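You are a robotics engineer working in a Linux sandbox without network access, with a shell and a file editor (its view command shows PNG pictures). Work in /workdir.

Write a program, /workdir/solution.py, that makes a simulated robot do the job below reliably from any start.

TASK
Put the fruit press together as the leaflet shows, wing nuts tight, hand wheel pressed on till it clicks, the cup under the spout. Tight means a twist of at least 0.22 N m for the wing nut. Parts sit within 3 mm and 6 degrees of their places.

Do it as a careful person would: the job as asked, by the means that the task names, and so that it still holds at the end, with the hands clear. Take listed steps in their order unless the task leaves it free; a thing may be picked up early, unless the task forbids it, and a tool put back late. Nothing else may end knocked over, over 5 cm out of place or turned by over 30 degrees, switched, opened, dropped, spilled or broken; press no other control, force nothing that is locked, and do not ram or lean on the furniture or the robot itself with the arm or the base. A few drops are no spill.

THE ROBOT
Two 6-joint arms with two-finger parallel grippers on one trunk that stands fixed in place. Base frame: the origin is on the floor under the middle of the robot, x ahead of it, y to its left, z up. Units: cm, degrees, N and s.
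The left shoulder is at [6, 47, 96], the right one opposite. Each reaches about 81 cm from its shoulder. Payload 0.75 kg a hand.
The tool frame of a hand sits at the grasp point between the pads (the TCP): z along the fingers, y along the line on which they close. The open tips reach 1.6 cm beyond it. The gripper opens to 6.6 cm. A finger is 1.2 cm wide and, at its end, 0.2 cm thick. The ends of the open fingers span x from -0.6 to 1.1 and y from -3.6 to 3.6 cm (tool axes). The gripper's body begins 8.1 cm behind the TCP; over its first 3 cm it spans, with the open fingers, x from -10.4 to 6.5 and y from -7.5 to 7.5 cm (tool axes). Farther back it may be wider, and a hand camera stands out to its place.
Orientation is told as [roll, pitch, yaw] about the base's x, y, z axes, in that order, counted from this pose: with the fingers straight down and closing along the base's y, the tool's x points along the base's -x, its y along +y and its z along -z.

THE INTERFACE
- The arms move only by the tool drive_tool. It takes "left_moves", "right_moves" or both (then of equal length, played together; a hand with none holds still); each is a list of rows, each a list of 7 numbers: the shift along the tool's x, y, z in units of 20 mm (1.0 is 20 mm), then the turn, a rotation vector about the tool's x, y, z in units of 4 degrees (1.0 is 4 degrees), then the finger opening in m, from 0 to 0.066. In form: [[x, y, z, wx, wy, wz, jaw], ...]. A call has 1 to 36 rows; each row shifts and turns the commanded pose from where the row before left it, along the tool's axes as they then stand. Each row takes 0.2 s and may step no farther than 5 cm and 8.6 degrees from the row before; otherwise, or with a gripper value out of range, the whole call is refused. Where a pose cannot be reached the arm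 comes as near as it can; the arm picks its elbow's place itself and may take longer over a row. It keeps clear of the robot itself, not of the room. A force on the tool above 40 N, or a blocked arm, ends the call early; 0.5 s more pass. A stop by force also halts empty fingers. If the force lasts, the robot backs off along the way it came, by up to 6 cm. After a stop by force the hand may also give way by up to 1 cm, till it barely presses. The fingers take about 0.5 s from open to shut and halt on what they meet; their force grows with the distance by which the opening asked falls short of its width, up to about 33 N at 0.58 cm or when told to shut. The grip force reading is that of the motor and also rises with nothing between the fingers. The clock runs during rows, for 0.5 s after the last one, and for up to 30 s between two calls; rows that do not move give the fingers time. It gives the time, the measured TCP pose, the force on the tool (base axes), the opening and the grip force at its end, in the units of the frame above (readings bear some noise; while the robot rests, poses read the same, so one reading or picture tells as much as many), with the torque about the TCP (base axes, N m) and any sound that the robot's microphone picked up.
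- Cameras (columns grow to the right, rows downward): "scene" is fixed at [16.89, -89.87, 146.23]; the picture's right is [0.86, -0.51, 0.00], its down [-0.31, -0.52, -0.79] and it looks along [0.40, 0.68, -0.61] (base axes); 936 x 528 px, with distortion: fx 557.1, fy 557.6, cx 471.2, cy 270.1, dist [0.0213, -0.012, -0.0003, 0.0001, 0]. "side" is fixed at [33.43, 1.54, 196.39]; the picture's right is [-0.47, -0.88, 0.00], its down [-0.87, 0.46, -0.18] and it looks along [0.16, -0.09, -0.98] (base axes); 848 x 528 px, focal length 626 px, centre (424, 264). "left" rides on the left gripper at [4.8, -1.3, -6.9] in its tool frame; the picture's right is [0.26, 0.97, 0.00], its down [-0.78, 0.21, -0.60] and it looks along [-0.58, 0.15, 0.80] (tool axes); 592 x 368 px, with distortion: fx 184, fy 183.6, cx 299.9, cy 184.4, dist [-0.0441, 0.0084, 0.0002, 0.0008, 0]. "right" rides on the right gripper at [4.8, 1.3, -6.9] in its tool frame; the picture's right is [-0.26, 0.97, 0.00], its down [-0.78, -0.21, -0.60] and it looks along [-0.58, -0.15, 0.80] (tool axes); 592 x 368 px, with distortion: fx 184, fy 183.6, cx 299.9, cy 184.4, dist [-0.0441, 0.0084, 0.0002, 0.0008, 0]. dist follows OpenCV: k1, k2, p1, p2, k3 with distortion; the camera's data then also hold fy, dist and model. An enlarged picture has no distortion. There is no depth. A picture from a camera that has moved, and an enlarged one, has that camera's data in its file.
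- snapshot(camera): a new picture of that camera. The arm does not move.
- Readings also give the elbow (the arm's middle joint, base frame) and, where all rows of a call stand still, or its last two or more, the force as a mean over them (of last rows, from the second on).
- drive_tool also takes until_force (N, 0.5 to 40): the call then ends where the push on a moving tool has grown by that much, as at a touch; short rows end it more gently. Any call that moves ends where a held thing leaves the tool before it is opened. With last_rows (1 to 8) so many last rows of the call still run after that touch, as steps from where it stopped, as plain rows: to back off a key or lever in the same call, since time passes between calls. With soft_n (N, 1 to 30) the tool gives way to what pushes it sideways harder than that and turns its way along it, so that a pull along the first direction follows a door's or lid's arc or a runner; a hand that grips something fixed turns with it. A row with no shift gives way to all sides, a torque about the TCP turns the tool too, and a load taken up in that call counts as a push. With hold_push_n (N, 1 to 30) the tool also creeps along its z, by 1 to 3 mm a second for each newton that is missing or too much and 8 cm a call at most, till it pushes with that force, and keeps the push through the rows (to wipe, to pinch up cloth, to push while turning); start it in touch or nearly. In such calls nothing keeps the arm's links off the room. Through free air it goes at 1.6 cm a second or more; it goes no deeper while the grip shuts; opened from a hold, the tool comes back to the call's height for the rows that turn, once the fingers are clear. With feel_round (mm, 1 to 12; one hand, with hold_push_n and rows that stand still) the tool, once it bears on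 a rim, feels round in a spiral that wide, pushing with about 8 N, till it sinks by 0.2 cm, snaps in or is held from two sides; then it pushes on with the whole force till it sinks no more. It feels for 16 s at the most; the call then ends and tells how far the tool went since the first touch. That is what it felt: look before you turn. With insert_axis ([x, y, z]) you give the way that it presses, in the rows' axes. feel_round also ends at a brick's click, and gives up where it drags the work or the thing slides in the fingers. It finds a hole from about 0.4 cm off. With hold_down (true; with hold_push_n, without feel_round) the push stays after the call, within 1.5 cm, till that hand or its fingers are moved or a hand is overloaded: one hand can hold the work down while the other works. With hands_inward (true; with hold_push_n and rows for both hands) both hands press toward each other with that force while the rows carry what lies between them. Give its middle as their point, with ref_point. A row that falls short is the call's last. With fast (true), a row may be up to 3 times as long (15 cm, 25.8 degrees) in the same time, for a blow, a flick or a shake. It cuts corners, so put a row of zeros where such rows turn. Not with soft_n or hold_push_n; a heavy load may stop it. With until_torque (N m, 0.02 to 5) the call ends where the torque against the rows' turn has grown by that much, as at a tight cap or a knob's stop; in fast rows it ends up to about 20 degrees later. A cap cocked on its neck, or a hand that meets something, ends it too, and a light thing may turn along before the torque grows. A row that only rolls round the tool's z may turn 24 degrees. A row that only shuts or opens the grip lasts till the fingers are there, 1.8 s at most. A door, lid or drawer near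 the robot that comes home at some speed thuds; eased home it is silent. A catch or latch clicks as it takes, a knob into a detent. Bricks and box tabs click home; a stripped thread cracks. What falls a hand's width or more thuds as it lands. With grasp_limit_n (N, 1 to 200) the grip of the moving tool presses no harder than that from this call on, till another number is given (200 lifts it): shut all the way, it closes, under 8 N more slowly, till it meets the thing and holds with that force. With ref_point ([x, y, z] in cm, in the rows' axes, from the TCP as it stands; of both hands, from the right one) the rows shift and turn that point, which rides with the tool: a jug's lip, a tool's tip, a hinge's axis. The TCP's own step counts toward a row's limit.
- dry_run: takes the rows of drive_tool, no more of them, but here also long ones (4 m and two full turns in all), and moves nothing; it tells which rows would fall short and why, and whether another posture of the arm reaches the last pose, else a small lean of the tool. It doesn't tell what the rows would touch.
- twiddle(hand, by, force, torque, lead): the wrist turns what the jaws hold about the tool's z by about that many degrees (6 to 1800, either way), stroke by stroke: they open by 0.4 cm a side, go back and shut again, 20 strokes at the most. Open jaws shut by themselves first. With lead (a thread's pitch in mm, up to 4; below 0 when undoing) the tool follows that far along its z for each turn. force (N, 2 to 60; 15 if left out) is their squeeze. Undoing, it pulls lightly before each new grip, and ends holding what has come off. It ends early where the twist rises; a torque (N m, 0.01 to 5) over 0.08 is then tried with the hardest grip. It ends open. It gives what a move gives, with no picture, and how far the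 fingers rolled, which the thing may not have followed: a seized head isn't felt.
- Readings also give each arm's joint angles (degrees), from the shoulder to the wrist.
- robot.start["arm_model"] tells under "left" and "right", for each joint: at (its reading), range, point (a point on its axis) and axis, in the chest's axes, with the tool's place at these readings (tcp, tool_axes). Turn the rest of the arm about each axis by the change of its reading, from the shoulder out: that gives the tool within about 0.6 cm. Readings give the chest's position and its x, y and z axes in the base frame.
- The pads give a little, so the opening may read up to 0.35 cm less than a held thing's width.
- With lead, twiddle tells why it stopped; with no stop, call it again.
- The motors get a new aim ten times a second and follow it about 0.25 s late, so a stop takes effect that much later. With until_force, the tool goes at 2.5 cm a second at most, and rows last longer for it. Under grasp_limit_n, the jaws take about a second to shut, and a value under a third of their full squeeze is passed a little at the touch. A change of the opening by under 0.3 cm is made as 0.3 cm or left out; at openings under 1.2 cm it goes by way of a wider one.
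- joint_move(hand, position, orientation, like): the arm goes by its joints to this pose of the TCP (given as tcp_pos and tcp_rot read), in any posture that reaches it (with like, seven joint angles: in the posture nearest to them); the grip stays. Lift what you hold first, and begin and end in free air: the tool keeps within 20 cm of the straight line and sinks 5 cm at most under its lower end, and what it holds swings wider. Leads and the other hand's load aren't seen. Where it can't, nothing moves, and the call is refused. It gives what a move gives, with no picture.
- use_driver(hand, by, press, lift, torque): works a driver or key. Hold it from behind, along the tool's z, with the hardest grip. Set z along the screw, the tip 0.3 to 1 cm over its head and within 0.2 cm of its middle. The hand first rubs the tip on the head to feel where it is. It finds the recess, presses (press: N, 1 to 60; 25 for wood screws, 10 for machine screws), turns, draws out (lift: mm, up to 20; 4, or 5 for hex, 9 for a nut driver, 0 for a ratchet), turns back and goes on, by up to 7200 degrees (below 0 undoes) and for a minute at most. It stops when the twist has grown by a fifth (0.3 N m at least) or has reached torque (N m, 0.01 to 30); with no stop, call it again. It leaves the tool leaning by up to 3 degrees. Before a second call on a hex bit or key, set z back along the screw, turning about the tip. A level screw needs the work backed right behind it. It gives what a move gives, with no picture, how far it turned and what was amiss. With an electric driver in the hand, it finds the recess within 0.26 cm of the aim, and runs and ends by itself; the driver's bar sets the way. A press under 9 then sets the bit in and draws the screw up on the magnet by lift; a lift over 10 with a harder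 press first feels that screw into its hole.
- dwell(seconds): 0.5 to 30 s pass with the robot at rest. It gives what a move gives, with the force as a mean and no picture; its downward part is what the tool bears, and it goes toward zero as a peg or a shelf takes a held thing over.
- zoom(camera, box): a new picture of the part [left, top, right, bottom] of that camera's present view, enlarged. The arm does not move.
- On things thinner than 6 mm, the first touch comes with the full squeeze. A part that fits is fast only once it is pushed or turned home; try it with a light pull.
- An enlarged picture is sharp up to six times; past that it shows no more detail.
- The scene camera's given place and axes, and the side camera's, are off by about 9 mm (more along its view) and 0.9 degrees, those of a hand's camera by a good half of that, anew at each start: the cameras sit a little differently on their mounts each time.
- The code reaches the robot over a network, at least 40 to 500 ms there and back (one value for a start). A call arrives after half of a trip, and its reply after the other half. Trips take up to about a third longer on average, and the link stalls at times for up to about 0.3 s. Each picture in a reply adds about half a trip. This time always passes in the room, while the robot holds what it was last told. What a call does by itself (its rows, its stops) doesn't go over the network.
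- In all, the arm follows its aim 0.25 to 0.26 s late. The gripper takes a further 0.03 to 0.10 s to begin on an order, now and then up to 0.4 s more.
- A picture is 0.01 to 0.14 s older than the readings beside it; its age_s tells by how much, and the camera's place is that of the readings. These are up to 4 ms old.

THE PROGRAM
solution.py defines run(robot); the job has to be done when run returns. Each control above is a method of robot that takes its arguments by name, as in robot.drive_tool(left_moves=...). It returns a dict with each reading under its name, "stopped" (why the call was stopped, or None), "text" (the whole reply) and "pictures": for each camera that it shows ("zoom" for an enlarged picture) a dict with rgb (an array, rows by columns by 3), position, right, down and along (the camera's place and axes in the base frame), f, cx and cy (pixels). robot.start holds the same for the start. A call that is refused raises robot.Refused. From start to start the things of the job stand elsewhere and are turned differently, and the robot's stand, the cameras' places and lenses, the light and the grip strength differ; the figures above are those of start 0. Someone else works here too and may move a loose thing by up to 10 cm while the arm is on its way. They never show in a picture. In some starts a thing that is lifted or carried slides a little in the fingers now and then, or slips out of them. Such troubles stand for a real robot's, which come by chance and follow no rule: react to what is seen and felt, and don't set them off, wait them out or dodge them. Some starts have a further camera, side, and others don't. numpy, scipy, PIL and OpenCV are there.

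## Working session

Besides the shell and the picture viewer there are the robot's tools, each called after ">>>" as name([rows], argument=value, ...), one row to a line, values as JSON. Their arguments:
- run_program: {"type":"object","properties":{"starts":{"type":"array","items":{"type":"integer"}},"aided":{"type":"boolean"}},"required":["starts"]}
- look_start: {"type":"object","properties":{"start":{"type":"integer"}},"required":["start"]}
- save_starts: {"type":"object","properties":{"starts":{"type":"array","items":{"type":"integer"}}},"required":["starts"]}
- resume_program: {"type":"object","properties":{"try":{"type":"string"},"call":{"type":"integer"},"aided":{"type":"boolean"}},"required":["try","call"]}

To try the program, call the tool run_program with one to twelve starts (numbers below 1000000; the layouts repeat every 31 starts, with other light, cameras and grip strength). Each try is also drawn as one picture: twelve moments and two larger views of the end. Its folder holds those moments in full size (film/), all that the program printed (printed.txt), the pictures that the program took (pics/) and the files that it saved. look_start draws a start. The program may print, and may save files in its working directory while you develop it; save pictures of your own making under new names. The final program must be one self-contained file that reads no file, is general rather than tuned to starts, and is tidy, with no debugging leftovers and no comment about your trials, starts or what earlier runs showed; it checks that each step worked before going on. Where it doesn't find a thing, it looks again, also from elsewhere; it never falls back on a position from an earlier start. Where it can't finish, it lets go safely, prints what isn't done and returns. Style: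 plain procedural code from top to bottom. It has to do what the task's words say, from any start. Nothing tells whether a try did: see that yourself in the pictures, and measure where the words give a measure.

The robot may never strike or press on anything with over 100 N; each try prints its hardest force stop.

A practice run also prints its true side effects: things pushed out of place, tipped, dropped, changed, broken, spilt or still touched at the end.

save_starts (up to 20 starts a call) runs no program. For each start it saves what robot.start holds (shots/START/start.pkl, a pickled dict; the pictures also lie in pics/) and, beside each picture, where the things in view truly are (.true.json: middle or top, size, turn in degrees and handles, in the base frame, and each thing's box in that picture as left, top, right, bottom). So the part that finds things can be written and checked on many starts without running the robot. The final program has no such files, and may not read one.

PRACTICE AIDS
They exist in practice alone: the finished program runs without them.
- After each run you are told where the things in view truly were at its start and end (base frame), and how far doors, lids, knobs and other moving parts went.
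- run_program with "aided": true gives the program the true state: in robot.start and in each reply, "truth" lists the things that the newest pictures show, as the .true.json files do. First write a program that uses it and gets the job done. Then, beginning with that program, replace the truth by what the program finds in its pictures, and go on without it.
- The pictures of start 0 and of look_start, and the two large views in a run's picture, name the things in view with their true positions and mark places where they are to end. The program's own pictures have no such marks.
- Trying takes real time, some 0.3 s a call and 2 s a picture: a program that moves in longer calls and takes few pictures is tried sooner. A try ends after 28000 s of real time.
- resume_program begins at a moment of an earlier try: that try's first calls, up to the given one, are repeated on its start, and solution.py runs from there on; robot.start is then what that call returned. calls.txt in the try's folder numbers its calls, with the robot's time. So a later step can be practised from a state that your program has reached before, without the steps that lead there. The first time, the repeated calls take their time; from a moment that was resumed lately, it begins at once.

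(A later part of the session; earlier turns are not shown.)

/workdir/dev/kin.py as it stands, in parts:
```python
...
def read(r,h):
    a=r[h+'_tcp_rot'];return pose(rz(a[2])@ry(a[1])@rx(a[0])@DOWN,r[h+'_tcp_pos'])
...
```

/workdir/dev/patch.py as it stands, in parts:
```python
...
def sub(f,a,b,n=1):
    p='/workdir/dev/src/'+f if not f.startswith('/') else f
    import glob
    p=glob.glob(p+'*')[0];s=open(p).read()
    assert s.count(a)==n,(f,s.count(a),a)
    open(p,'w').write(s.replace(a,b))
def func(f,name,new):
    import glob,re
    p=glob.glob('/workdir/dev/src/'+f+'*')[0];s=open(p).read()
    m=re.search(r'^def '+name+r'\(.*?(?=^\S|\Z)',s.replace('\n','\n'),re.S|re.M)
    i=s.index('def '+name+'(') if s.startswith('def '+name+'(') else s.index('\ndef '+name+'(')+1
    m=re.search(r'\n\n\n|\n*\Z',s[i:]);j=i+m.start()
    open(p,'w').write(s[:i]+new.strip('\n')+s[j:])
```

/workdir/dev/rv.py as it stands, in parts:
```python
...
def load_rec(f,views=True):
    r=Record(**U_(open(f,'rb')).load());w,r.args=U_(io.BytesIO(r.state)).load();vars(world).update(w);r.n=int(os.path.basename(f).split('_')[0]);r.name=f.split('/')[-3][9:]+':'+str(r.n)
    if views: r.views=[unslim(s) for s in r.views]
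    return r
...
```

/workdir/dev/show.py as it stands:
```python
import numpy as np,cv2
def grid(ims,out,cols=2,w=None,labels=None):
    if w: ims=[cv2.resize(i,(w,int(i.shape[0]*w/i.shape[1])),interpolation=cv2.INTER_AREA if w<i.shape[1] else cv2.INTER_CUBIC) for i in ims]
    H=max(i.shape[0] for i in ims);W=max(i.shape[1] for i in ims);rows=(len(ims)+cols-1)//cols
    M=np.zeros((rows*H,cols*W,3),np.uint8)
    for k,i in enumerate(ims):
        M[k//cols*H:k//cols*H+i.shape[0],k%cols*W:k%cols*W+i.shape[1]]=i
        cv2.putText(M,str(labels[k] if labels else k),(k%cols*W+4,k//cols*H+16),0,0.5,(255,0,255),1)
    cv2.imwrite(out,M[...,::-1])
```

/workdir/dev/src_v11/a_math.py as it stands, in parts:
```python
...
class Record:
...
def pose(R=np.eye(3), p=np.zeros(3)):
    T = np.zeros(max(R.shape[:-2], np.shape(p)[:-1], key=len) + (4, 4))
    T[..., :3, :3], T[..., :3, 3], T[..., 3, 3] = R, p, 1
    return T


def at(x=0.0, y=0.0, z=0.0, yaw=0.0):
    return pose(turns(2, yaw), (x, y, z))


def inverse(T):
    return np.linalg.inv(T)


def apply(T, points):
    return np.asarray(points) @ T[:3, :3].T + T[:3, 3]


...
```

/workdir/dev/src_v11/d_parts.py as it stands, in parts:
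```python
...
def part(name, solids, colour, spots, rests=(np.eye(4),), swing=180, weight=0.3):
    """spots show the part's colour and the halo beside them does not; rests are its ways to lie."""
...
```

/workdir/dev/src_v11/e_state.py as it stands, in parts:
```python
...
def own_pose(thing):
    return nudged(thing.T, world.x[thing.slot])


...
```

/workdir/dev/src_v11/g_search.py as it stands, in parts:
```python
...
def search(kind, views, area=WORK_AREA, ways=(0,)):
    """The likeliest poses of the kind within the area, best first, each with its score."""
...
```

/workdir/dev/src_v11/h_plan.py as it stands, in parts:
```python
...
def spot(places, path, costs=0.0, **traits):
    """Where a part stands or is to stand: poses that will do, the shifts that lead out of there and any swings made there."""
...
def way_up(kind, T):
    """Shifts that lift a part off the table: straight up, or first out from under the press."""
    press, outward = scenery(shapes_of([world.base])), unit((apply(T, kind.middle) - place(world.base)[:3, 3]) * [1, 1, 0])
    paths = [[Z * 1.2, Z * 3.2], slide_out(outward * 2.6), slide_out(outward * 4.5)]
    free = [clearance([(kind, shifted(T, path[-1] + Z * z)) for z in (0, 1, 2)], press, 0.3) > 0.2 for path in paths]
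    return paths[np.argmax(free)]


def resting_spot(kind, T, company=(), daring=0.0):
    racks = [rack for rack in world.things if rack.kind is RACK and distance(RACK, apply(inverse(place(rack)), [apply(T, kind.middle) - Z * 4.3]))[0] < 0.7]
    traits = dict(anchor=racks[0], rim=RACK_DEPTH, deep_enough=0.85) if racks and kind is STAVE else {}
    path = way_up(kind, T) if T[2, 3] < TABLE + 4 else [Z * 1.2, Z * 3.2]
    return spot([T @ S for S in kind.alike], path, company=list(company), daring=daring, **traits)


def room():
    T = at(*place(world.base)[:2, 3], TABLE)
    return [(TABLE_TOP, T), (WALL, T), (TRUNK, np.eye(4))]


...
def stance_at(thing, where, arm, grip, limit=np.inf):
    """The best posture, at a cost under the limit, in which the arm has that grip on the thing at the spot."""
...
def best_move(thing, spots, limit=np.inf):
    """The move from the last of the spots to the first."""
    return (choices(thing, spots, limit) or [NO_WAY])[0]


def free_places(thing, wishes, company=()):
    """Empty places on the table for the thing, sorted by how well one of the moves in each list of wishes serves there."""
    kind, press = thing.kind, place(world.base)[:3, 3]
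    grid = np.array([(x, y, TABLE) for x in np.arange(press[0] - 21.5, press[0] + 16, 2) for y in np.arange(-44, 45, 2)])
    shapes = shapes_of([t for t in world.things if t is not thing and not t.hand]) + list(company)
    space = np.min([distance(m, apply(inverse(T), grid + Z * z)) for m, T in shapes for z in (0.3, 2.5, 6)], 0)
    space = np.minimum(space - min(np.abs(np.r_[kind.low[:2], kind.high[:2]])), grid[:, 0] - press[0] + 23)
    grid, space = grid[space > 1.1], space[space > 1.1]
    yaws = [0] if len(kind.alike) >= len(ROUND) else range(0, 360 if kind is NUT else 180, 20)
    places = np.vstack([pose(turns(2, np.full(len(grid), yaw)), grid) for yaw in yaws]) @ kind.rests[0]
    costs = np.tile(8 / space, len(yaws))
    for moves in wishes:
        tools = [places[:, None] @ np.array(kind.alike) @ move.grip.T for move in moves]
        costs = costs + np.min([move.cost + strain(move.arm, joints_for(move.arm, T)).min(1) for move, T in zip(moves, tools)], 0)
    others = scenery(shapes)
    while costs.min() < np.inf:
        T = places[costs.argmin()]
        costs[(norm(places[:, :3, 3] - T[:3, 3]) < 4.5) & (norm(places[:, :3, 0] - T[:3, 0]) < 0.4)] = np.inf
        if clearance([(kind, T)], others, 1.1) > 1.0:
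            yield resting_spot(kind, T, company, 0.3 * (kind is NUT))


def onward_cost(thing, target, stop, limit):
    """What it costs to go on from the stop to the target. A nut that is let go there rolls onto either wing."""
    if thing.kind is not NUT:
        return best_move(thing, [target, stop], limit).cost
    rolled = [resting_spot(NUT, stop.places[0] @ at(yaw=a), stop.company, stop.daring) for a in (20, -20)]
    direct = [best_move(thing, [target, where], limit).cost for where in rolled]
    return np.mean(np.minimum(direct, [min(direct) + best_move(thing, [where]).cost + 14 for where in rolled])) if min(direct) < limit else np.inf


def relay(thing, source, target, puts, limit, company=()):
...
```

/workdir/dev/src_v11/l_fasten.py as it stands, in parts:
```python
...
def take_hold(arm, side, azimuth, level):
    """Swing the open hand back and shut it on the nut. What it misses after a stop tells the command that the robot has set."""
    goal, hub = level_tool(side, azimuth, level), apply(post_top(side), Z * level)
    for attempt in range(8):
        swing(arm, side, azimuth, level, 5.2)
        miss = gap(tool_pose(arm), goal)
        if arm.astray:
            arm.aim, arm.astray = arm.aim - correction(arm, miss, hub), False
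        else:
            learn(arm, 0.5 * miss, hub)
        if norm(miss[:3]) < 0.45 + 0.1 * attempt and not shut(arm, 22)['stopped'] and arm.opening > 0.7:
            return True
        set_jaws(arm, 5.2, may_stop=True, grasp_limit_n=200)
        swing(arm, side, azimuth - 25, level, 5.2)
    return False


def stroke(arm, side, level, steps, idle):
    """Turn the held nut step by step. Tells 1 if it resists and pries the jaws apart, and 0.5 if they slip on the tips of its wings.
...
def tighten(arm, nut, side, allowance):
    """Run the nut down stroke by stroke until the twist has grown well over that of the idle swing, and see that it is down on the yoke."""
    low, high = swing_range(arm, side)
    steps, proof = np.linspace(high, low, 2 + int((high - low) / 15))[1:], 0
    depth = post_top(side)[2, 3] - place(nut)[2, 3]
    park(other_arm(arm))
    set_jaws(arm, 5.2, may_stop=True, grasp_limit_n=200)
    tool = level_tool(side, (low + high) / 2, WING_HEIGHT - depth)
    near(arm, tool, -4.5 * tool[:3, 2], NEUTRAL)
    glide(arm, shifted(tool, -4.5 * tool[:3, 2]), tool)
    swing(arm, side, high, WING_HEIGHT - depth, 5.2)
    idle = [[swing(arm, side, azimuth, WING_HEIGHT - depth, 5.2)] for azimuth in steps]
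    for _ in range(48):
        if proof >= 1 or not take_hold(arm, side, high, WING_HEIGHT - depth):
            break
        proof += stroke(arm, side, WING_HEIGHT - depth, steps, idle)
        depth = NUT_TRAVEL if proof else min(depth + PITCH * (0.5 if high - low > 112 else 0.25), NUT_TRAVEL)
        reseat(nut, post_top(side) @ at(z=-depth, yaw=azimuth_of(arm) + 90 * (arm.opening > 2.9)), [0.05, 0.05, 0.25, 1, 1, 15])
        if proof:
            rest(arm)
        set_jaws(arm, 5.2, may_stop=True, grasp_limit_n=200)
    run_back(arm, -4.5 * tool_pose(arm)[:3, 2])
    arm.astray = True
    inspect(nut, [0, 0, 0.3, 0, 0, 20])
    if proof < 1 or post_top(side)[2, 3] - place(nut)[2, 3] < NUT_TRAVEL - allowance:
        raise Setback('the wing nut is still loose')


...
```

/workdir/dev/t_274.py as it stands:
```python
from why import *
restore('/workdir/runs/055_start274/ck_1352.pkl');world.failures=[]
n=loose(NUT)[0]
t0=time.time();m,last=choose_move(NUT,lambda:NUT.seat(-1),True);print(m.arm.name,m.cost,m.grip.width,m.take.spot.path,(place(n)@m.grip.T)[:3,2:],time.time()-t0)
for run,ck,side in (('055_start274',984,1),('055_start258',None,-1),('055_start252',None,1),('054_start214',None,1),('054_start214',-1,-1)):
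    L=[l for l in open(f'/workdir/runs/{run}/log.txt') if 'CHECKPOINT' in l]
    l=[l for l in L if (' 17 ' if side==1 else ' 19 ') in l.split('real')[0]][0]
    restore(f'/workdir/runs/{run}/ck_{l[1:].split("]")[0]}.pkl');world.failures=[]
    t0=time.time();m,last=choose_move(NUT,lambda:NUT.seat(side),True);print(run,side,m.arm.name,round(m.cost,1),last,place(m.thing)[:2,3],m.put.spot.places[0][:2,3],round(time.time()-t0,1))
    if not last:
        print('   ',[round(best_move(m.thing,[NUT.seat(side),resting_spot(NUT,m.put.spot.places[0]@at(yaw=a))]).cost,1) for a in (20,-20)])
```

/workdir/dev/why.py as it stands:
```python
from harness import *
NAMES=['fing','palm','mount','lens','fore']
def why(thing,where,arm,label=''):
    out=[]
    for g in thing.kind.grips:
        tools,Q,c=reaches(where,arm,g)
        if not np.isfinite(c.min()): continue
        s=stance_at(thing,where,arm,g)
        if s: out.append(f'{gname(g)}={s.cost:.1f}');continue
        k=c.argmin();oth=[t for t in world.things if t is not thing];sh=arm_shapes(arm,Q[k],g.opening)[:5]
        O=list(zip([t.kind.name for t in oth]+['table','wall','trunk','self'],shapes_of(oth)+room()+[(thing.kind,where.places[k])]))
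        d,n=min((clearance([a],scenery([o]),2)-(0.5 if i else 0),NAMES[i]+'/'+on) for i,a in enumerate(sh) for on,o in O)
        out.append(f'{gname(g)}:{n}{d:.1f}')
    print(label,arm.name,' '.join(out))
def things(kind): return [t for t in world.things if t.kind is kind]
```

View /workdir/pics/tmp.jpg

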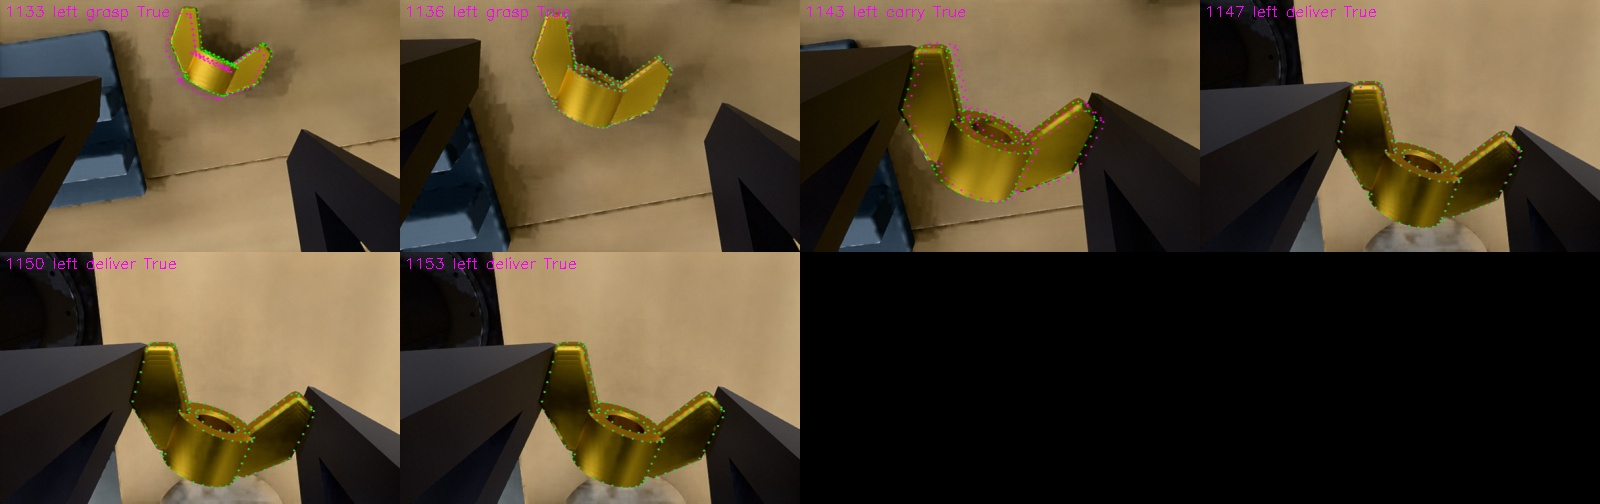

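```bash
cd /workdir/dev; cat > p28.py <<'E'
from patch import *
sub('l_',"['stopped'] and arm.opening > 0.7:","['stopped'] and arm.opening > 0.3:")
sub('l_',"""        proof += stroke(arm, side, WING_HEIGHT - depth, steps, idle)
        depth = NUT_TRAVEL if proof else min(depth + PITCH * (0.5 if high - low > 112 else 0.25), NUT_TRAVEL)
""","""        over_hub = arm.opening < 0.7
        proof += stroke(arm, side, WING_HEIGHT - depth, steps, idle)
        depth = NUT_TRAVEL if proof else min(depth + PITCH * ((0.5 if high - low > 105 else 0.25) + over_hub), NUT_TRAVEL)
""")
sub('h_',"yield resting_spot(kind, T, company, 0.3 * (kind is NUT))","yield landing(kind, T, company)")
sub('h_','''def room():''','''def landing(kind, T, company):
    """A place on the table to put a part. Where the fingers reach lower than the part does, it is let go a little above."""
    rises = np.repeat([0, 0.5, 1.2], len(kind.alike))
    homes = np.tile(T @ np.array(kind.alike), (3, 1, 1))
    return spot(pose(np.eye(3), np.outer(rises, Z)) @ homes, way_up(kind, T), 8 * rises, homes=homes, company=list(company), daring=0.3 * (kind is NUT))


def room():''')
func('h_','onward_cost','''def onward_cost(thing, target, stop, limit):
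    """What it costs to go on from the stop to the target. A nut that is let go there rolls onto either wing."""
    rolls = (20, -20) if thing.kind is NUT else (0,)
    sources = [resting_spot(thing.kind, stop.homes[0] @ at(yaw=a), stop.company, stop.daring) for a in rolls]
    direct = [best_move(thing, [target, source], limit).cost for source in sources]
    if min(direct) == np.inf:
        return np.inf
    return np.mean([cost if cost < np.inf else min(direct) + best_move(thing, [source]).cost + 14 for cost, source in zip(direct, sources)])
''')
E
python p28.py; sed -n 1,100p src/a_math.py | grep -n "def pose" -A10; cat t_rep.py | head -40
```

```text
51:def pose(R=np.eye(3), p=np.zeros(3)):
52-    T = np.zeros(max(R.shape[:-2], np.shape(p)[:-1], key=len) + (4, 4))
53-    T[..., :3, :3], T[..., :3, 3], T[..., 3, 3] = R, p, 1
54-    return T
55-
56-
57-def at(x=0.0, y=0.0, z=0.0, yaw=0.0):
58-    return pose(turns(2, yaw), (x, y, z))
59-
60-
61-def inverse(T):
# replay recorded looks with the present code; print where the outcome differs
from t_col import *
def errk(thing,truth):
    B=place(world.base);N=at(*(np.round(B[:2,3]/5)*5),74);c=apply(N@inverse(B)@place(thing),thing.kind.middle)
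    L=[t for t in truth or [] if thing.kind.name in t['name'] and 'centre' in t]
    if not L: return 'none'
    t=min(L,key=lambda t:norm(np.array(t['centre'])-c))
    return '%.2f tilt %s/%.0f'%(norm(np.array(t['centre'])-c),t.get('tilt'),abs(wrap(lean(place(thing)),180)))
_fit9=G['fit']
if __name__=='__main__':
  for run in sys.argv[1:]:
    run,*rng=run.split(':')
    for c in getattr(world,'cameras',[]): c.tables=[]
    d=sorted(glob.glob('/workdir/runs/*'+run))[-1];w,n,views=U_(open(d+'/views.pkl','rb')).load();vars(world).update(w);world.things=[]
    for c in world.cameras: c.tables=[]
    for v in views: likeness(v,'oak',0)
    tb={c.name:c.tables for c in world.cameras};N=0
    for f in recs(run,*map(int,rng),kind='look'):
        r=load_rec(f,False)
        if r.args[0].kind is not STAVE and not r.args[0].hand: continue
        r=load_rec(f);t=r.args[0];T0=t.T
        for c in world.cameras: c.tables=tb[c.name]
        x0=world.x;world.x=r.after[0];old=place(t);eo=errk(t,r.truth);world.x=x0
        t0=time.time()
        try: res=replay(r)
        except KeyError: continue
        N+=1;g=gap(old,place(t))
        if res!=r.result or t.hand and (norm(g[:3])>0.4 or norm(g[3:])>3):
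            print(r.name,t.kind.name,r.stack[-2],[v.camera.name[:2] for v in r.views],r.result,'->',res,'moved %.1f %.0f'%(norm(g[:3]),norm(g[3:])),'err',eo,'->',errk(t,r.truth),'%.1fs'%(time.time()-t0),flush=True)
    print(run,N)
```

```bash
cd /workdir/dev; cat > t_305.py <<'E'
from t_col import *
r=load_rec('/workdir/runs/057_start305/rec/1153_look.pkl');world.failures=[]
t=r.args[0];arm=t.hand
for S in NUT.alike:
    grip=Record(T=inverse(own_pose(t)@S),width=arm.opening+0.12,opening=5.0,cost=0.0)
    move=Record(thing=t,arm=arm,grip=grip,cost=0.0)
    print('tips',apply(FLAT@grip.T,[(x,y,1.6) for x in (-0.11,0.85) for y in (1.8,-1.8)])[:,2])
    t0=time.time()
    for stop in islice(free_places(t,[[move]]),4):
        s=stance_at(t,stop,arm,grip);print(stop.homes[0][:2,3],s.cost,s is not NO_WAY and stop.costs[s.index],round(time.time()-t0,1))
E
python t_305.py; python t_274.py
```

```text
tips [-0.41 -0.46 -0.24 -0.29]
[43.35 33.55] 6.469273044355223 4.0 0.1
[43.15 15.31] 6.469323484248968 4.0 0.1
[43.46 43.84] 6.469834651066078 4.0 0.1
[43.15  9.31] 6.4701138268442 4.0 0.1
tips [2.09 2.14 1.92 1.97]
[43.35 33.55] 6.469273044355223 4.0 0.0
[43.15 15.31] 6.469323484248968 4.0 0.1
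[43.46 43.84] 6.469834651066078 4.0 0.1
[43.15  9.31] 6.4701138268442 4.0 0.1
left -1.078719080398751 0 [[-2.16  1.44  0.  ]
 [-4.32  2.89  0.  ]] [[ 0.02 49.4 ]
 [-0.21  4.7 ]
 [-0.98 76.05]] 13.015683889389038
055_start274 1 right 10.7 False [ 45.69 -19.26] [42.5   5.15] 12.8
    [np.float64(4.5), np.float64(4.6)]
055_start258 -1 right 10.0 False [46.46 -7.52] [ 38.27 -20.45] 32.4
    [np.float64(3.5), np.float64(3.6)]
055_start252 1 right 10.1 False [ 31.55 -20.71] [32.03  0.16] 33.1
    [np.float64(4.0), np.float64(3.7)]
054_start214 1 right 9.2 False [ 57.99 -26.35] [34.87 -1.55] 13.7
    [np.float64(3.8), np.float64(3.8)]
054_start214 -1 left 13.3 False [33.36  8.84] [35.07 -2.69] 38.1
    [np.float64(3.5), np.float64(3.6)]
```

```bash
cd /workdir/runs; for d in 04[5-9]_start* 05[0-7]_start*; do [ -f $d/log.txt ] || continue; n=$(grep -c CHECKPOINT $d/log.txt); if grep -q "slipped out" $d/log.txt; then echo "== $d steps $n"; grep -h -B1 -A6 "slipped out" $d/log.txt | grep "LOSE\|LOCATE\|slipped\|giving" | cut -c1-120; fi; done; ls -d 04[5-9]_start* 05[0-7]_start* | wc -l
```

```text
== 047_start30 steps 4
[241]   LOSE nut [ 38.01 -10.08 104.32]
[241] SAY trying again: the nut slipped out of the fingers
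[247]   LOCATE nut True [ 29.7  -10.47  74.84]
== 048_start48 steps 5
[498]   LOSE stave [59.13 43.89 77.84]
[498] SAY trying again: the stave slipped out of the fingers
== 049_start63 steps 19
[1016]   LOSE nut [50.77 -4.9  94.62]
[1016] SAY trying again: the nut slipped out of the fingers
== 049_start65 steps 17
[736]   LOSE nut [50.12  4.49 94.48]
[736] SAY trying again: the nut slipped out of the fingers
[853]   LOSE nut [48.12  1.33 98.53]
[853] SAY trying again: the nut slipped out of the fingers
[882]   LOCATE nut True [54.7   6.99 74.  ]
== 050_start43 steps 10
[138]   LOSE yoke [66.66  7.78 96.97]
[138] SAY trying again: the yoke slipped out of the fingers
[144]   LOCATE yoke True [68.75 15.64 74.  ]
== 050_start45 steps 3
[158]   LOSE yoke [49.32 -8.09 88.86]
[158] SAY trying again: the yoke slipped out of the fingers
== 051_start85 steps 1
[73]   LOSE strainer [72.8  31.34 92.36]
[73] SAY trying again: the strainer slipped out of the fingers
[78]   LOCATE strainer True [79.13 30.24 73.99]
== 054_start195 steps 23
[621]   LOSE hoop [ 58.73 -21.35  88.99]
[621] SAY trying again: the hoop slipped out of the fingers
[628]   LOCATE hoop True [ 60.55 -21.63  74.  ]
== 054_start208 steps 23
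[886]   LOSE nut [ 48.21 -16.36  91.68]
[886] SAY trying again: the nut slipped out of the fingers
== 054_start213 steps 23
[665]   LOSE sleeve [ 55.51 -58.21  77.14]
[665] SAY trying again: the sleeve slipped out of the fingers
[672]   LOCATE sleeve True [ 55.34 -57.75  74.  ]
== 055_start248 steps 23
[244]   LOSE strainer [40.46 -3.9  77.2 ]
[244] SAY trying again: the strainer slipped out of the fingers
[251]   LOCATE strainer True [40.49 -4.01 74.  ]
== 055_start252 steps 23
[639]   LOSE sleeve [35.65 -2.93 77.06]
[639] SAY trying again: the sleeve slipped out of the fingers
[646]   LOCATE sleeve True [35.56 -3.06 74.  ]
[808]   LOSE nut [33.33  0.84 76.83]
[808] SAY trying again: the nut slipped out of the fingers
== 055_start274 steps 19
[1036]   LOSE nut [46.17  5.4  76.78]
[1036] SAY trying again: the nut slipped out of the fingers
100
```

```bash
cd /workdir/dev; cat src/f_vision.py src/g_search.py
```

```text
# ---------------------------------------------------------------- fitting models to pictures

TABLE_COLOUR = [5.0, 0.28, 0.33]
STAVE_CORE = np.array([(x, 0, z) for x in (-0.8, 0, 0.8) for z in np.linspace(0.6, STAVE_LENGTH - 0.6, 14)])


def present_stance():
    return {arm.name: (arm.q, arm.opening) for arm in world.arms}


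def make_view(camera, picture):
    """The picture as brightness and two colour contrasts, with the robot's stance when it was taken."""
    mix = np.array([[1 / 3, 1 / 3, 1 / 3], [1.5, -1.5, 0], [0, 1, -1]], np.float32)
    image = cv2.GaussianBlur(cv2.transform(np.log(picture['rgb'].astype(np.float32) + 16), mix), (0, 0), 0.8)
    return Record(camera=camera, lens=lens_of(picture), image=image, stance=present_stance(), maps={})


def project(lens, points):
    """Pixels of points in the camera's frame."""
    xy = points[..., :2] / np.maximum(points[..., 2:], 0.3)
    if lens.dist is not None:
        k1, k2, p1, p2, _ = lens.dist
        x, y = xy[..., 0], xy[..., 1]
        r2 = np.minimum(x * x + y * y, 9)
        g = 1 + k1 * r2 + k2 * r2 * r2
        xy = np.stack([x * g + 2 * p1 * x * y + p2 * (r2 + 2 * x * x), y * g + p1 * (r2 + 2 * y * y) + 2 * p2 * x * y], -1)
    return xy * lens.f + lens.centre


def in_picture(lens, points):
    uv = project(lens, points)
    return np.all((uv > 3) & (uv < lens.size - 4), -1) & (points[..., 2] > 1)


def sample(image, uv):
    uv = uv.astype(np.float32)
    return cv2.remap(image, uv[..., 0], uv[..., 1], cv2.INTER_LINEAR)


def screens(camera, stance, but=None):
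    """All that may stand in the camera's line of sight."""
    shapes = shapes_of([thing for thing in world.things if thing is not but], stance)
    for arm in world.arms:
        own = arm_shapes(arm, true_joints(arm, stance), stance[arm.name][1])
        shapes += own[but is arm.fingers:1 if camera.hand is arm else None]
    return shapes


def in_sight(camera, points, stance, but=None, lens=None):
    C = place(camera, stance)
    return in_picture(lens or camera.lens, apply(inverse(C), points)) & ~hidden_by(screens(camera, stance, but), C[:3, 3], points)


def rounded(points, along, eye):
    """A stave's edges are rounded: where one forms the outline, that lies a little farther out."""
    across = unit(np.cross(along, eye - points))
    share = np.sum(unit(np.sign(points - STAVE.middle) * (np.abs(along) < 0.5)) * across, 1, keepdims=True)
    return points + across * STAVE_ROUNDING * (np.sign(share) - share) * (np.abs(share) > 0.707)


def visible_marks(thing, camera, lens, stance, most=350):
    """Points and directions, in the room, of the thing's marks that the camera sees."""
    kind = thing.kind or fingers(round(stance[thing.hand.name][1], 2))
    T, C = place(thing, stance), place(camera, stance)
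    eye = apply(inverse(T), C[:3, 3])
    points = rounded(kind.marks[:, :3], kind.marks[:, 3:6], eye) if kind is STAVE else seen_from(kind.marks, eye)
    k = np.nonzero(in_picture(lens, apply(inverse(C) @ T, points)))[0][:3 * most]
    k = k[~blocks(kind, eye, points[k])]
    k = k[~hidden_by(screens(camera, stance, thing), C[:3, 3], apply(T, points[k]))][:most]
    return apply(T, points[k]), kind.marks[k, 3:6] @ T[:3, :3].T


def grain(view, level):
    """Edge strength times twice the edge's direction, smoothed to that level of a pyramid."""
    if ('grain', level) not in view.maps:
        if level:
            field = cv2.pyrDown(grain(view, level - 1)) * 1.6
        else:
            gx, gy = cv2.Sobel(view.image, cv2.CV_32F, 1, 0) / 4, cv2.Sobel(view.image, cv2.CV_32F, 0, 1) / 4
            xx, xy, yy = (gx * gx).sum(2), (gx * gy).sum(2), (gy * gy).sum(2)
            field = np.dstack([yy - xx, -2 * xy]) / (xx + yy + 0.02)[..., None]
        view.maps['grain', level] = field
    return view.maps['grain', level]


def grain_match(view, level, uv, along):
    field = sample(grain(view, level), uv / 2 ** level)
    x, y = along[..., 0], along[..., 1]
    return field[..., 0] * (x * x - y * y) + field[..., 1] * 2 * x * y


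def lock_on(view, uv, along, G, S, spread):
    """The likeliest nudge within the covariance S that lays the marks on edges; G takes nudges to pixels."""
    values, vectors = np.linalg.eigh(S)
    root = vectors * np.sqrt(np.maximum(values, 0))
    pixels = (G[:120] @ root).reshape(-1, 6)
    kept, width = np.zeros((1, 6)), 1.3
    while width * spread > 0.8:
        tries = kept[world.random.integers(len(kept), size=1200)] + width * world.random.normal(size=(1200, 6))
        tries[:len(kept)] = kept
        level = int(np.clip(np.log2(width * spread / 2.5), 0, 4))
        moved = uv[:120] + (tries @ pixels.T).reshape(len(tries), -1, 2)
        score = grain_match(view, level, moved, along[:120]).mean(1) - 0.004 * np.sum(tries ** 2, 1)
        kept, width = tries[np.argsort(-score)[:20]], width * 0.5
    return root @ kept[0]


def nearest_edges(view, uv, along, reach):
    """How far across each mark the best edge within reach lies, and how clear that edge is."""
    step = max(1.0, reach / 8)
    s = np.arange(-np.ceil(reach / step) - 2, np.ceil(reach / step) + 3) * step
    across = uv[:, None] + s[:, None] * np.c_[-along[:, 1], along[:, 0]][:, None]
    profile = sum(sample(view.image, across + k * along[:, None]) for k in (-1.5, 0, 1.5)) / 3
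    slope = norm(profile[:, 2:] - profile[:, :-2])
    inner = slope[:, 1:-1]
    peaks = (inner >= slope[:, :-2]) & (inner > slope[:, 2:]) & (inner > 0.05)
    merit = np.where(peaks, np.sqrt(inner) * np.exp(-(s[2:-2] / reach) ** 2), 0)
    i, j = np.arange(len(uv)), merit.argmax(1)
    a, b, c = slope[i, j], slope[i, j + 1], slope[i, j + 2]
    return s[j + 2] + step * 0.5 * (a - c) / np.minimum(a - 2 * b + c, -1e-6), peaks[i, j] * np.minimum(b / 0.2, 1)


def table_colour(camera):
    return np.median(camera.tables or [TABLE_COLOUR], 0)


def oaken(stave, view, points):
    """How fully the view shows those of the stave's points that it sees in a colour warmer than the table's, or in deep shade."""
    uv = project(view.lens, apply(inverse(place(view.camera, view.stance)), points))
    seen = in_sight(view.camera, points, view.stance, stave, view.lens)
    light, red, yellow = (sample(view.image, uv[None])[0, seen] - table_colour(view.camera)).T
    return np.clip(1.25 - 2 * np.sum((red + yellow < 0.08) & (light > -1.55)) / (len(light) + 4), 0, 1)


def measure(thing, view):
    """Fit the thing's model to the view. The result is the nudge of the thing against the camera."""
    points, directions = visible_marks(thing, view.camera, view.lens, view.stance)
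    if len(points) < 15:
        return None
    centre, into = points.mean(0), inverse(place(view.camera, view.stance))
    J = sway(thing, centre, view.stance) - sway(view.camera, centre, view.stance)
    S = J @ world.P @ J.T + 1e-8 * np.eye(6)
    scale = view.lens.f[0] / np.median(apply(into, points)[:, 2])
    noise = np.hypot(0.45, 0.015 * scale)

    def linearise(nudge):
        R = rot(nudge[3:])
        levers = (points - centre) @ R.T
        local = apply(into, centre + nudge[:3] + levers)
        uv = project(view.lens, local)
        G = np.stack([project(view.lens, local + 0.01 * axis) - uv for axis in into[:3, :3].T], -1) / 0.01
        along = unit(np.einsum('nij,nj->ni', G, directions @ R.T))
        return uv, along, np.concatenate([G, np.radians(np.cross(levers[:, None], G))], -1)

    uv, along, G = linearise(np.zeros(6))
    spread = np.sqrt(np.einsum('nij,jk,nik->', G, S, G) / len(G) / 2)
    nudge = lock_on(view, uv, along, G, S, spread)
    for reach in np.array([8, 6, 5, 4, 4]) * noise:
        uv, along, G = linearise(nudge)
        offset, clear = nearest_edges(view, uv, along, reach)
        A = G[:, 1] * along[:, :1] - G[:, 0] * along[:, 1:]
        weight = clear / (1 + (3 * offset / reach) ** 2) ** 2
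        weight *= min(0.3, 25 / max(weight.sum(), 1)) / noise ** 2
        H = A.T @ (A * weight[:, None])
        gain = np.linalg.inv(np.eye(6) + H @ S)
        pull = gain @ (A.T @ (weight * (offset + A @ nudge)))
        nudge = S @ pull
    agrees = (clear > 0) & (np.abs(offset) < 2 * noise)
    quality = np.mean(agrees * np.clip(2 * grain_match(view, 0, uv[None], along)[0] + 0.5, 0, 1))
    if thing.kind is STAVE:
        quality *= oaken(thing, view, centre + nudge[:3] + (apply(place(thing, view.stance), STAVE_CORE) - centre) @ rot(nudge[3:]).T)
    return Record(J=J, pull=pull, firmness=gain @ H, nudge=nudge, surprise=np.sqrt(nudge @ pull), count=len(points), scale=min(scale, 60), quality=quality)


def believe(fit):
    PJ = world.P @ fit.J.T
    world.x = world.x + PJ @ fit.pull
    world.P = world.P - PJ @ fit.firmness @ PJ.T
    world.P = (world.P + world.P.T) / 2


# ---------------------------------------------------------------- finding things on the table

COLOURS = {'green': ([-1.1, -0.9, -0.15], [0.6, 0.3, 0.2]), 'slate': ([-1.0, -0.5, -0.5], [0.4, 0.15, 0.15]),
           'red': ([-0.3, 1.0, -0.25], [0.5, 0.4, 0.2]), 'brass': ([-0.4, 0.0, 0.7], [0.6, 0.2, 0.3]),
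           'oak': ([-0.6, 0.3, 0.36], [0.4, 0.15, 0.25]), 'pale': ([0.35, -0.27, -0.32], [0.4, 0.1, 0.1]),
           'enamel': ([-0.2, -0.25, -0.3], [0.6, 0.1, 0.12])}
WORK_AREA = np.array([[22.0, -70.0], [92.0, 72.0]])
CELL = 6


def open_sight(view, height):
    """Where, on a coarse grid of the picture, the camera sees down to that height, and the points it sees there."""
    C, lens = place(view.camera, view.stance), view.lens
    uv = np.stack(np.meshgrid(*[np.arange(0, n, CELL, dtype=float) for n in lens.size]), -1)
    xy = (uv - lens.centre) / lens.f
    for _ in range(3):
        xy += (uv - project(lens, np.dstack([xy, np.ones(xy.shape[:2])]))) / lens.f
    rays = np.dstack([xy, np.ones(xy.shape[:2])]) @ C[:3, :3].T
    points = C[:3, 3] + rays * (height - C[2, 3]) / np.minimum(rays[..., 2:], -1e-3)
    sight = np.all((points[..., :2] > WORK_AREA[0] - 10) & (points[..., :2] < WORK_AREA[1] + 10), -1)
    sight[sight] = ~hidden_by(screens(view.camera, view.stance), C[:3, 3], points[sight])
    return sight, points


def likeness(view, colour, level):
    """How near each pixel comes to the colour, which is told against that of the table."""
    if 'table' not in view.maps:
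        sight, points = open_sight(view, TABLE)
        sight &= (np.abs(points[..., 0] - 58) < 20) & (np.abs(points[..., 1]) < 55)
        view.maps['table'] = np.median(view.image[::CELL, ::CELL][sight], 0) if sight.sum() > 150 else table_colour(view.camera)
        view.camera.tables.append(view.maps['table'])
    if (colour, level) not in view.maps:
        mean, spread = np.array(COLOURS[colour], np.float32)
        view.maps[colour, level] = cv2.pyrDown(likeness(view, colour, level - 1)) if level else np.exp(
            -0.5 * np.sum(((view.image - np.float32(view.maps['table']) - mean) / spread) ** 2, -1))
    return view.maps[colour, level]


def evidence(kind, tries, views, sights, blur, marks):
    """How well the kind's colour and edges show at each of the poses tried, over all views that see it."""
    total, weight = np.zeros(len(tries)), np.full(len(tries), 0.6)
    for view, sight in zip(views, sights):
        T = inverse(place(view.camera, view.stance)) @ tries
        k = np.nonzero(sample(cv2.dilate(sight, np.ones((9, 9))), project(view.lens, T[None, :, :3, 3]) / CELL)[0])[0]
        if not len(k):
            continue
        R, t = np.swapaxes(T[k, :3, :3], 1, 2), T[k, None, :3, 3]
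        level = int(np.clip(np.log2(blur * view.lens.f[0] / max(np.median(t[..., 2]), 5)), 0, 4))
        uv, halo = project(view.lens, kind.spots @ R + t), project(view.lens, kind.halo @ R + t)
        seen, like = sample(sight, uv / CELL), likeness(view, kind.colour, level)
        score = np.mean(seen * (sample(like, uv / 2 ** level) - sample(like, halo / 2 ** level).mean(1, keepdims=True)), 1)
        if marks:
            points = seen_from(kind.marks[:marks], -np.einsum('kij,kj->ki', R, t[:, 0])) @ R + t
            uv = project(view.lens, points)
            along = unit(project(view.lens, points + 0.05 * kind.marks[:marks, 3:6] @ R) - uv)
            score += 2 * seen.mean(1) * grain_match(view, level, uv, along).mean(1)
        total[k] += score
        weight[k] += seen.mean(1)
    for thing in world.things:
        if thing.kind is kind:
            total[distance(kind, apply(inverse(place(thing)), tries[:, :3, :3] @ kind.middle + tries[:, :3, 3])) < 0.9] = 0
    return total / weight


def laid(kind, states):
    """Poses on the table, or in a rack, for rows of x, y, yaw and the number of the way to lie."""
    places = pose(turns(2, states[:, 2]), np.c_[states[:, :2], np.full(len(states), TABLE)])
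    poses = places @ np.array(kind.rests)[states[:, 3].astype(int)]
    for rack in shapes_of(world.things) if kind is STAVE else []:
        x, y, _ = apply(inverse(rack[1]), places[:, :3, 3]).T
        racked = (np.abs(x) < 12) & (np.abs(y) < 3.4) & (states[:, 3] == 0) & (rack[0] is RACK)
        poses[racked] = rack[1] @ pose(turns(0, -3 * y[racked]), np.outer(x[racked], X) + Z * RACK_FLOOR)
    return poses


def search(kind, views, area=WORK_AREA, ways=(0,)):
    """The likeliest poses of the kind within the area, best first, each with its score."""
    height = TABLE + max(apply(kind.rests[0], kind.spots)[:, 2].mean() - 1, 0.1)
    sights = [open_sight(view, height)[0].astype(np.float32) for view in views]
    n = int(np.clip(np.prod(area[1] - area[0]) * 2, 4000, 20000))
    states = np.c_[world.random.uniform(*area, (n, 2)), world.random.uniform(-kind.swing, kind.swing, n), world.random.choice(ways, n)]
    scores = evidence(kind, laid(kind, states), views, sights, 0.7, 0)
    for keep, blur, turn in ((40, 1.0, 1), (24, 0.7, 0.4), (16, 0.5, 0.15), (10, 0.3, 0.08), (6, 0.15, 0.04), (6, 0.1, 0.02)):
        states = np.repeat(states[peaks(states, scores, keep)], 50, 0)
        change = world.random.normal(size=(len(states), 3)) * [blur, blur, turn * kind.swing * min(4 / kind.radius, 1) ** 0.5]
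        change *= world.random.uniform(0, 1.3, (len(states), 1))
        change[::50] = 0
        states[:, :3] += change
        scores = evidence(kind, laid(kind, states), views, sights, blur, 100 if kind.radius < 10 else 250)
    best = peaks(states, scores, 3, 3.5)
    return list(zip(laid(kind, states[best]), scores[best]))


def peaks(states, scores, count, apart=1.5):
    scores, best = scores.copy(), []
    while len(best) < count and scores.max() > -np.inf:
        best.append(scores.argmax())
        scores[(norm(states[:, :2] - states[best[-1], :2]) < apart) & (states[:, 3] == states[best[-1], 3])] = -np.inf
    return best
```

```bash
cd /workdir/dev; cat mock.py; cat layouts.py | head -40; free -m
```

```text
# offline test of the whole job: ideal arms, stubbed vision, collision audit of every row
from t_plan import *
import dbg,traceback,importlib
G=vars(dbg);src={}
for f in ('l_fasten','m_job'): exec(compile(open(f'/workdir/dev/src/{f}.py').read(),f'/workdir/dev/src/{f}.py','exec'),G)
M=Record(width={},out=[],worst={},calls=0,pics=0,label='',rows=0)
def note(s): print(s,end=' ',flush=True)
class Fake:
    class Refused(Exception): pass
    def __init__(s): s.cmd={a.name:a.q+sag_and_friction(a,a.q)[0] for a in world.arms};s.q={a.name:a.q.copy() for a in world.arms};s.gap={'left':6.6,'right':6.6}
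    def go(s,a,aim):
        s.cmd[a.name]=aim;sag,fr=sag_and_friction(a,s.q[a.name]);s.q[a.name]=np.clip(s.q[a.name],aim-sag-fr,aim-sag+fr);M.rows+=1
        if AUDIT: audit(a,s.q[a.name],s.gap[a.name])
    def reply(s,text=''):
        M.calls+=1;r=dict(t=0,stopped=None,text=text)
        for a in world.arms:
            q=s.q[a.name];T=forward(a,q)
            r.update({a.name+'_joint angles':np.insert(q*a.mirror,2,0),a.name+'_tcp_pos':T[:3,3],a.name+'_tcp_rot':Rotation.from_matrix(T[:3,:3]@FINGERS_DOWN).as_euler('xyz',degrees=True),
                      a.name+'_finger_gap':s.gap[a.name],a.name+'_ft_torque':[0,0,M.twist()],a.name+'_ft_force':[0,0,0]})
        return r
    def drive_tool(s,**k):
        a=next(a for a in world.arms if a.name+'_moves' in k);rows=np.array(k[a.name+'_moves']);T=forward(a,s.cmd[a.name])
        if not 1<=len(rows)<=36 or norm(rows[:,:3]).max()*2>5 or norm(rows[:,3:6]).max()*4>8.6 or not np.isfinite(rows).all():
            note(f'REFUSED[{len(rows)} {norm(rows[:,:3]).max()*2:.1f} {norm(rows[:,3:6]).max()*4:.1f} {sys._getframe(3).f_code.co_name}/{sys._getframe(4).f_code.co_name}]');raise s.Refused
        for r in rows:
            T=T@pose(rot(r[3:6]*4),r[:3]*2);s.gap[a.name]=r[6]*100 if r[6]>0 else M.width[a.name]
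            s.go(a,backward(a,T,s.cmd[a.name]))
        return s.reply('snap')
    def joint_move(s,hand,position,orientation,like):
        a=next(a for a in world.arms if a.name==hand);s.go(a,np.delete(like,2)*a.mirror);return s.reply()
M.twist=lambda:0.0
AUDIT=True
def audit(a,q,gap_):
    if M.label in('tighten','press_home','start_thread') and M.rows%5: return
    sh=arm_shapes(a,q,gap_)[:5]
    o=other_arm(a);T=[t for t in world.things if t is not a.held and not (t is M.thing and M.label in ('grasp','carry','draw_out','deliver','tighten','let_go'))]
    O=shapes_of(T)+room()+arm_shapes(o,o.q,o.opening);names=[t.kind.name for t in T]+['table','wall','trunk']+['other']*7
    if a.held and M.label not in('let_go','thread_in','lower','grasp','draw_out','press_home','start_thread'): sh.append((a.held.kind,tool_at(a,q)@own_pose(a.held)))
    if clearance(sh,scenery(O),0.1)<-0.12:
        d,n=min((clearance([x],scenery([y]),1),(NAMES+['held'])[i]+'/'+names[j]) for i,x in enumerate(sh) for j,y in enumerate(O))
        f=sys._getframe(3);st=[]
        while f and len(st)<7: st.append(f.f_code.co_name);f=f.f_back
        key=M.thing.kind.name[:3]+':'+n+'@'+'<'.join([x for x in st if x not in('drive','follow','call','w')][:2])
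        M.worst[key]=min(M.worst.get(key,0),d)
def wrap_(name,before=None,after=None):
    f=G[name]
    def w(*a,**k):
        old,M.label=M.label,name
        if before: before(*a,**k)
        try: r=f(*a,**k)
        finally: M.label=old
        return after(r,*a,**k) if after else r
    G[name]=w
def bf(m): M.width[m.arm.name]=m.grip.width-0.15;M.thing=m.thing
wrap_('grasp',bf);wrap_('draw_out');wrap_('carry')
for n in('let_go','thread_in','press_home','deliver'): wrap_(n)
def lower(m): G['glide'](m.arm,tool_for(m,-Z*(0.2+goal_of(m)[2,3]-goal_of(m,home=True)[2,3])));return True
G['lower']=lower;wrap_('lower')
_st=G['start_thread']
def start_thread(m,side):
    g=G['glide'];n=[0]
    def once(*a,**k):
        n[0]+=1
        if n[0]==1: g(*a,**k)
    G['glide']=once
    try: return _st(m,side)
    finally: G['glide']=g
G['start_thread']=start_thread;wrap_('start_thread')
def bt(arm,nut,side):
    n=[0];M.width[arm.name]=0.9;M.thing=nut;note(f'sw{np.ptp(swing_range(arm,side)):.0f}')
    def tw(): n[0]+=1;return 0.0 if n[0]<25 else 1.0
    M.twist=tw
def at_(r,*a): M.twist=lambda:0.0
wrap_('tighten',bt,at_)
def nm(r,kind,*a):
    m,last=r
    if not last or m.cost>10: note(f'{m.thing.kind.name[:3]}:{m.arm.name[0]}{gname(m.grip)}:{m.cost:.0f}'+'>'*(not last)+'!'*(kind is not m.thing.kind))
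    return r
wrap_('choose_move',after=nm)
def tv(c,p=None): M.pics+=1;return Record(camera=c)
import warnings;warnings.simplefilter("ignore")
G.update(TO_TABLE=0.3,reconsider=lambda *a:0,widest_doubt=lambda m:X*(0.1 if os.environ.get('HELP') else 0.01),take_view=tv,fit=lambda t,v,l=0:True,measure=lambda t,v:None,survey=lambda:None,set_up=lambda r:None,print=lambda s:note('{'+s.replace('trying again: ','')+' '+M.thing.kind.name+'@'+'>'.join(f.name for f in traceback.extract_tb(sys.exc_info()[2]) if f.name not in('w','install','<lambda>','run'))+'}'))
if os.environ.get('QUICK'):
    def f_(m): pass
    def d_(m,last): M.thing=m.thing;reseat(m.thing,goal_of(m,home=True),STANDING)
    G.update(carry=d_,park=lambda a:0,inspect=lambda *a:0,tighten=lambda *a:0,check_table=lambda:0)
def loc_(t): world.things.append(t);return True
G['locate']=loc_
G['SETBACKS']=1 if os.environ.get('QUICK') else 2
def prepare(s):
    setup(s);world.robot=Fake();M.worst={};M.calls=M.pics=M.rows=0;M.thing=world.base
    for a in world.arms: a.aim=world.robot.cmd[a.name]
if os.environ.get('SKIP'): G['STEPS']=[s for s in G['STEPS'] if not any(x in s[0] for x in os.environ['SKIP'].split(','))]
if __name__=='__main__':
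  for s in map(int,sys.argv[1:]):
    prepare(s);t0=time.process_time();print(s,place(world.base)[:2,3],end=' ')
    try: G['run'](world.robot)
    except Exception: traceback.print_exc(limit=-4)
    print(f'| {M.calls} calls {M.rows} rows {M.pics} pics',round(time.process_time()-t0),'s',{k:round(float(v),1) for k,v in M.worst.items()} or '',flush=True)
# rough layouts of all 31 starts for offline planning tests
from dbg import *
import json
KIND={'oak stave':STAVE,'post sleeve':SLEEVE,'strainer disc':STRAINER,'basket hoop':HOOP,'press yoke':YOKE,'enamel juice cup':CUP}
out={}
for s in map(int,sys.argv[2:]):
    st=pickle.load(open(f'../shots/{s}/start.pkl','rb'));set_up(Record(start=st));tr={}
    for c in ('side','scene','left','right'):
        for t in json.load(open(f'../shots/{s}/pics/000_{c}.true.json'))['things']: tr[tuple(t['centre'])]=t
    tr=list(tr.values())
    for t in tr: world.things.append(new_thing(KIND[t['name']],at(*t['centre'][:2],t['foot_top_z'][0],t['yaw']),[.03,.03,.03,.1,.1,.5]))
    for side in (1,-1):
        S=sorted([t for t in tr if 'stave' in t['name']],key=lambda t:side*t['centre'][1])[:5];world.things.append(new_thing(RACK,at(*S[2]['centre'][:2],74,S[2]['yaw']),[.03,.03,.03,.1,.1,.5]))
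    V=[]
    for c in world.cameras:
        v=make_view(c,st['pictures'][c.name]);V.append(v)
        if c.hand: believe(measure(c.hand.fingers,v))
        for t in sorted(world.things,key=lambda t:-t.kind.radius)[:8]:
            f=measure(t,v)
            if f and f.quality>0.55 and f.count>60: believe(f)
    sc=[]
    for kind in (BASE,LEAFLET,WHEEL,NUT,NUT):
        T,q=search(kind,V)[0];world.things.append(new_thing(kind,T,STANDING));sc.append(q)
    out[s]=[(t.kind.name,place(t)) for t in world.things]
    print(s,len(tr),[(t.kind.name[0],*place(t)[:2,3].round().astype(int).tolist(),round(heading(place(t)[:,0])),round(float(q),1)) for t,q in zip(world.things[-5:],sc)],flush=True)
pickle.dump(out,open(sys.argv[1],'wb'))
               total        used        free      shared  buff/cache   available
Mem:            3984         411        3269          13         583        3573
Swap:              0           0           0
```

```bash
cd /workdir/dev; cat t_plan.py | head -40; cat dbg.py | head -20; cat load.py; python - <<'E'
import glob,re,os
best={}
for d in sorted(glob.glob('/workdir/runs/05*_start*')):
    s=int(d.split('start')[1])
    if not os.path.exists(d+'/log.txt'): continue
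    t=open(d+'/log.txt').read()
    m=re.search(r'\[(\d+)\] == CHECKPOINT 1 survey',t)
    if m and 'lost []' in t: best[s%31]=f'{d}/ck_{m.group(1)}.pkl'
print(len(best),sorted(set(range(31))-set(best)))
import pickle;pickle.dump(best,open('surveys.pkl','wb'))
E
```

```text
from dbg import *
L={**pickle.load(open('/workdir/dev/lay_a.pkl','rb')),**pickle.load(open('/workdir/dev/lay_b.pkl','rb'))}
K={k.name:k for k in (BASE,LEAFLET,RACK,STAVE,STRAINER,HOOP,SLEEVE,YOKE,NUT,WHEEL,CUP)}
def setup(s):
    set_up(Record(start=pickle.load(open(f'/workdir/shots/{s}/start.pkl','rb'))))
    B=[T for n,T in L[s] if n=='base'][0]
    for n,T in L[s]:
        if n=='leaflet': T=at(B[0,3]+21,B[1,3],74)
        if n=='base': T=at(*(np.round(B[:2,3]/5)*5),74)
        world.things.append(new_thing(K[n],T,STANDING))
        if n=='base': world.base=world.things[-1]
    for a in world.arms: a.q=PARK.copy()
def install(kind,seat_for):
    out=[];t0=time.process_time()
    for i in range(4):
        target=seat_for()
        try: m=next_move(loose(kind),target)
        except Setback: out.append('NONE');m=Record(thing=loose(kind)[0],arm=None);reseat(m.thing,target.homes[0],STANDING);break
        out.append(f'{m.arm.name[0]}{gname(m.grip)}:{m.cost:.0f}');reseat(m.thing,goal_of(m,home=True),STANDING)
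        if m.put.spot is target: break
    m.thing.seated=True;dt=time.process_time()-t0
    if len(out)>1 or out[0]=='NONE' or m.cost>10 or dt>15: print(kind.name[:3],'+'.join(out),f'({dt:.0f}s)'*(dt>15),end=' ',flush=True)
    return m
def tighten(arm,nut,side): print(f'sw{np.ptp(swing_range(arm,side)):.0f}' if arm else '',end=' ')
import dbg;dbg.install=install;dbg.tighten=tighten
if __name__=='__main__':
  for s in map(int,sys.argv[1:]):
    setup(s);t0=time.process_time();print(s,place(world.base)[:2,3],end=' ')
    for n,f in STEPS: f()
    print(round(time.process_time()-t0),'s',flush=True)
from load import load
load(globals())
import pickle,time,os,sys
from show import grid
np.set_printoptions(precision=2,suppress=True,linewidth=200)
_mv=make_view
def make_view(camera,picture):
    v=_mv(camera,picture);v.rgb=picture['rgb'];return v
def draw(v,things,scale=1,crop=None):
    im=v.rgb.copy() if scale==1 else cv2.resize(v.rgb,None,fx=scale,fy=scale,interpolation=cv2.INTER_CUBIC)
    for t in things:
        P,D=visible_marks(t,v.camera,v.lens,v.stance,2000)
        uv=project(v.lens,apply(inverse(place(v.camera,v.stance)),P))
        for u in (uv+0.5)*scale-0.5: cv2.circle(im,(int(u[0]*16),int(u[1]*16)),8,(255,0,255),-1,cv2.LINE_AA,4)
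    return im
def survey_views(s,run='015'):
    o,t=pickle.load(open(f'/workdir/runs/{run}_start{s}/survey.pkl','rb'))
    set_up(Record(start=pickle.load(open(f'/workdir/shots/{s}/start.pkl','rb'))))
    V=[]
    for c,r,p in o:
import glob,os
os.environ.setdefault('OMP_NUM_THREADS','1')
def load(g,upto='z'):
    for f in sorted(glob.glob('/workdir/dev/src/*.py')):
        if os.path.basename(f)[0]<=upto: exec(compile(open(f).read(),f,'exec'),g)
31 []
```

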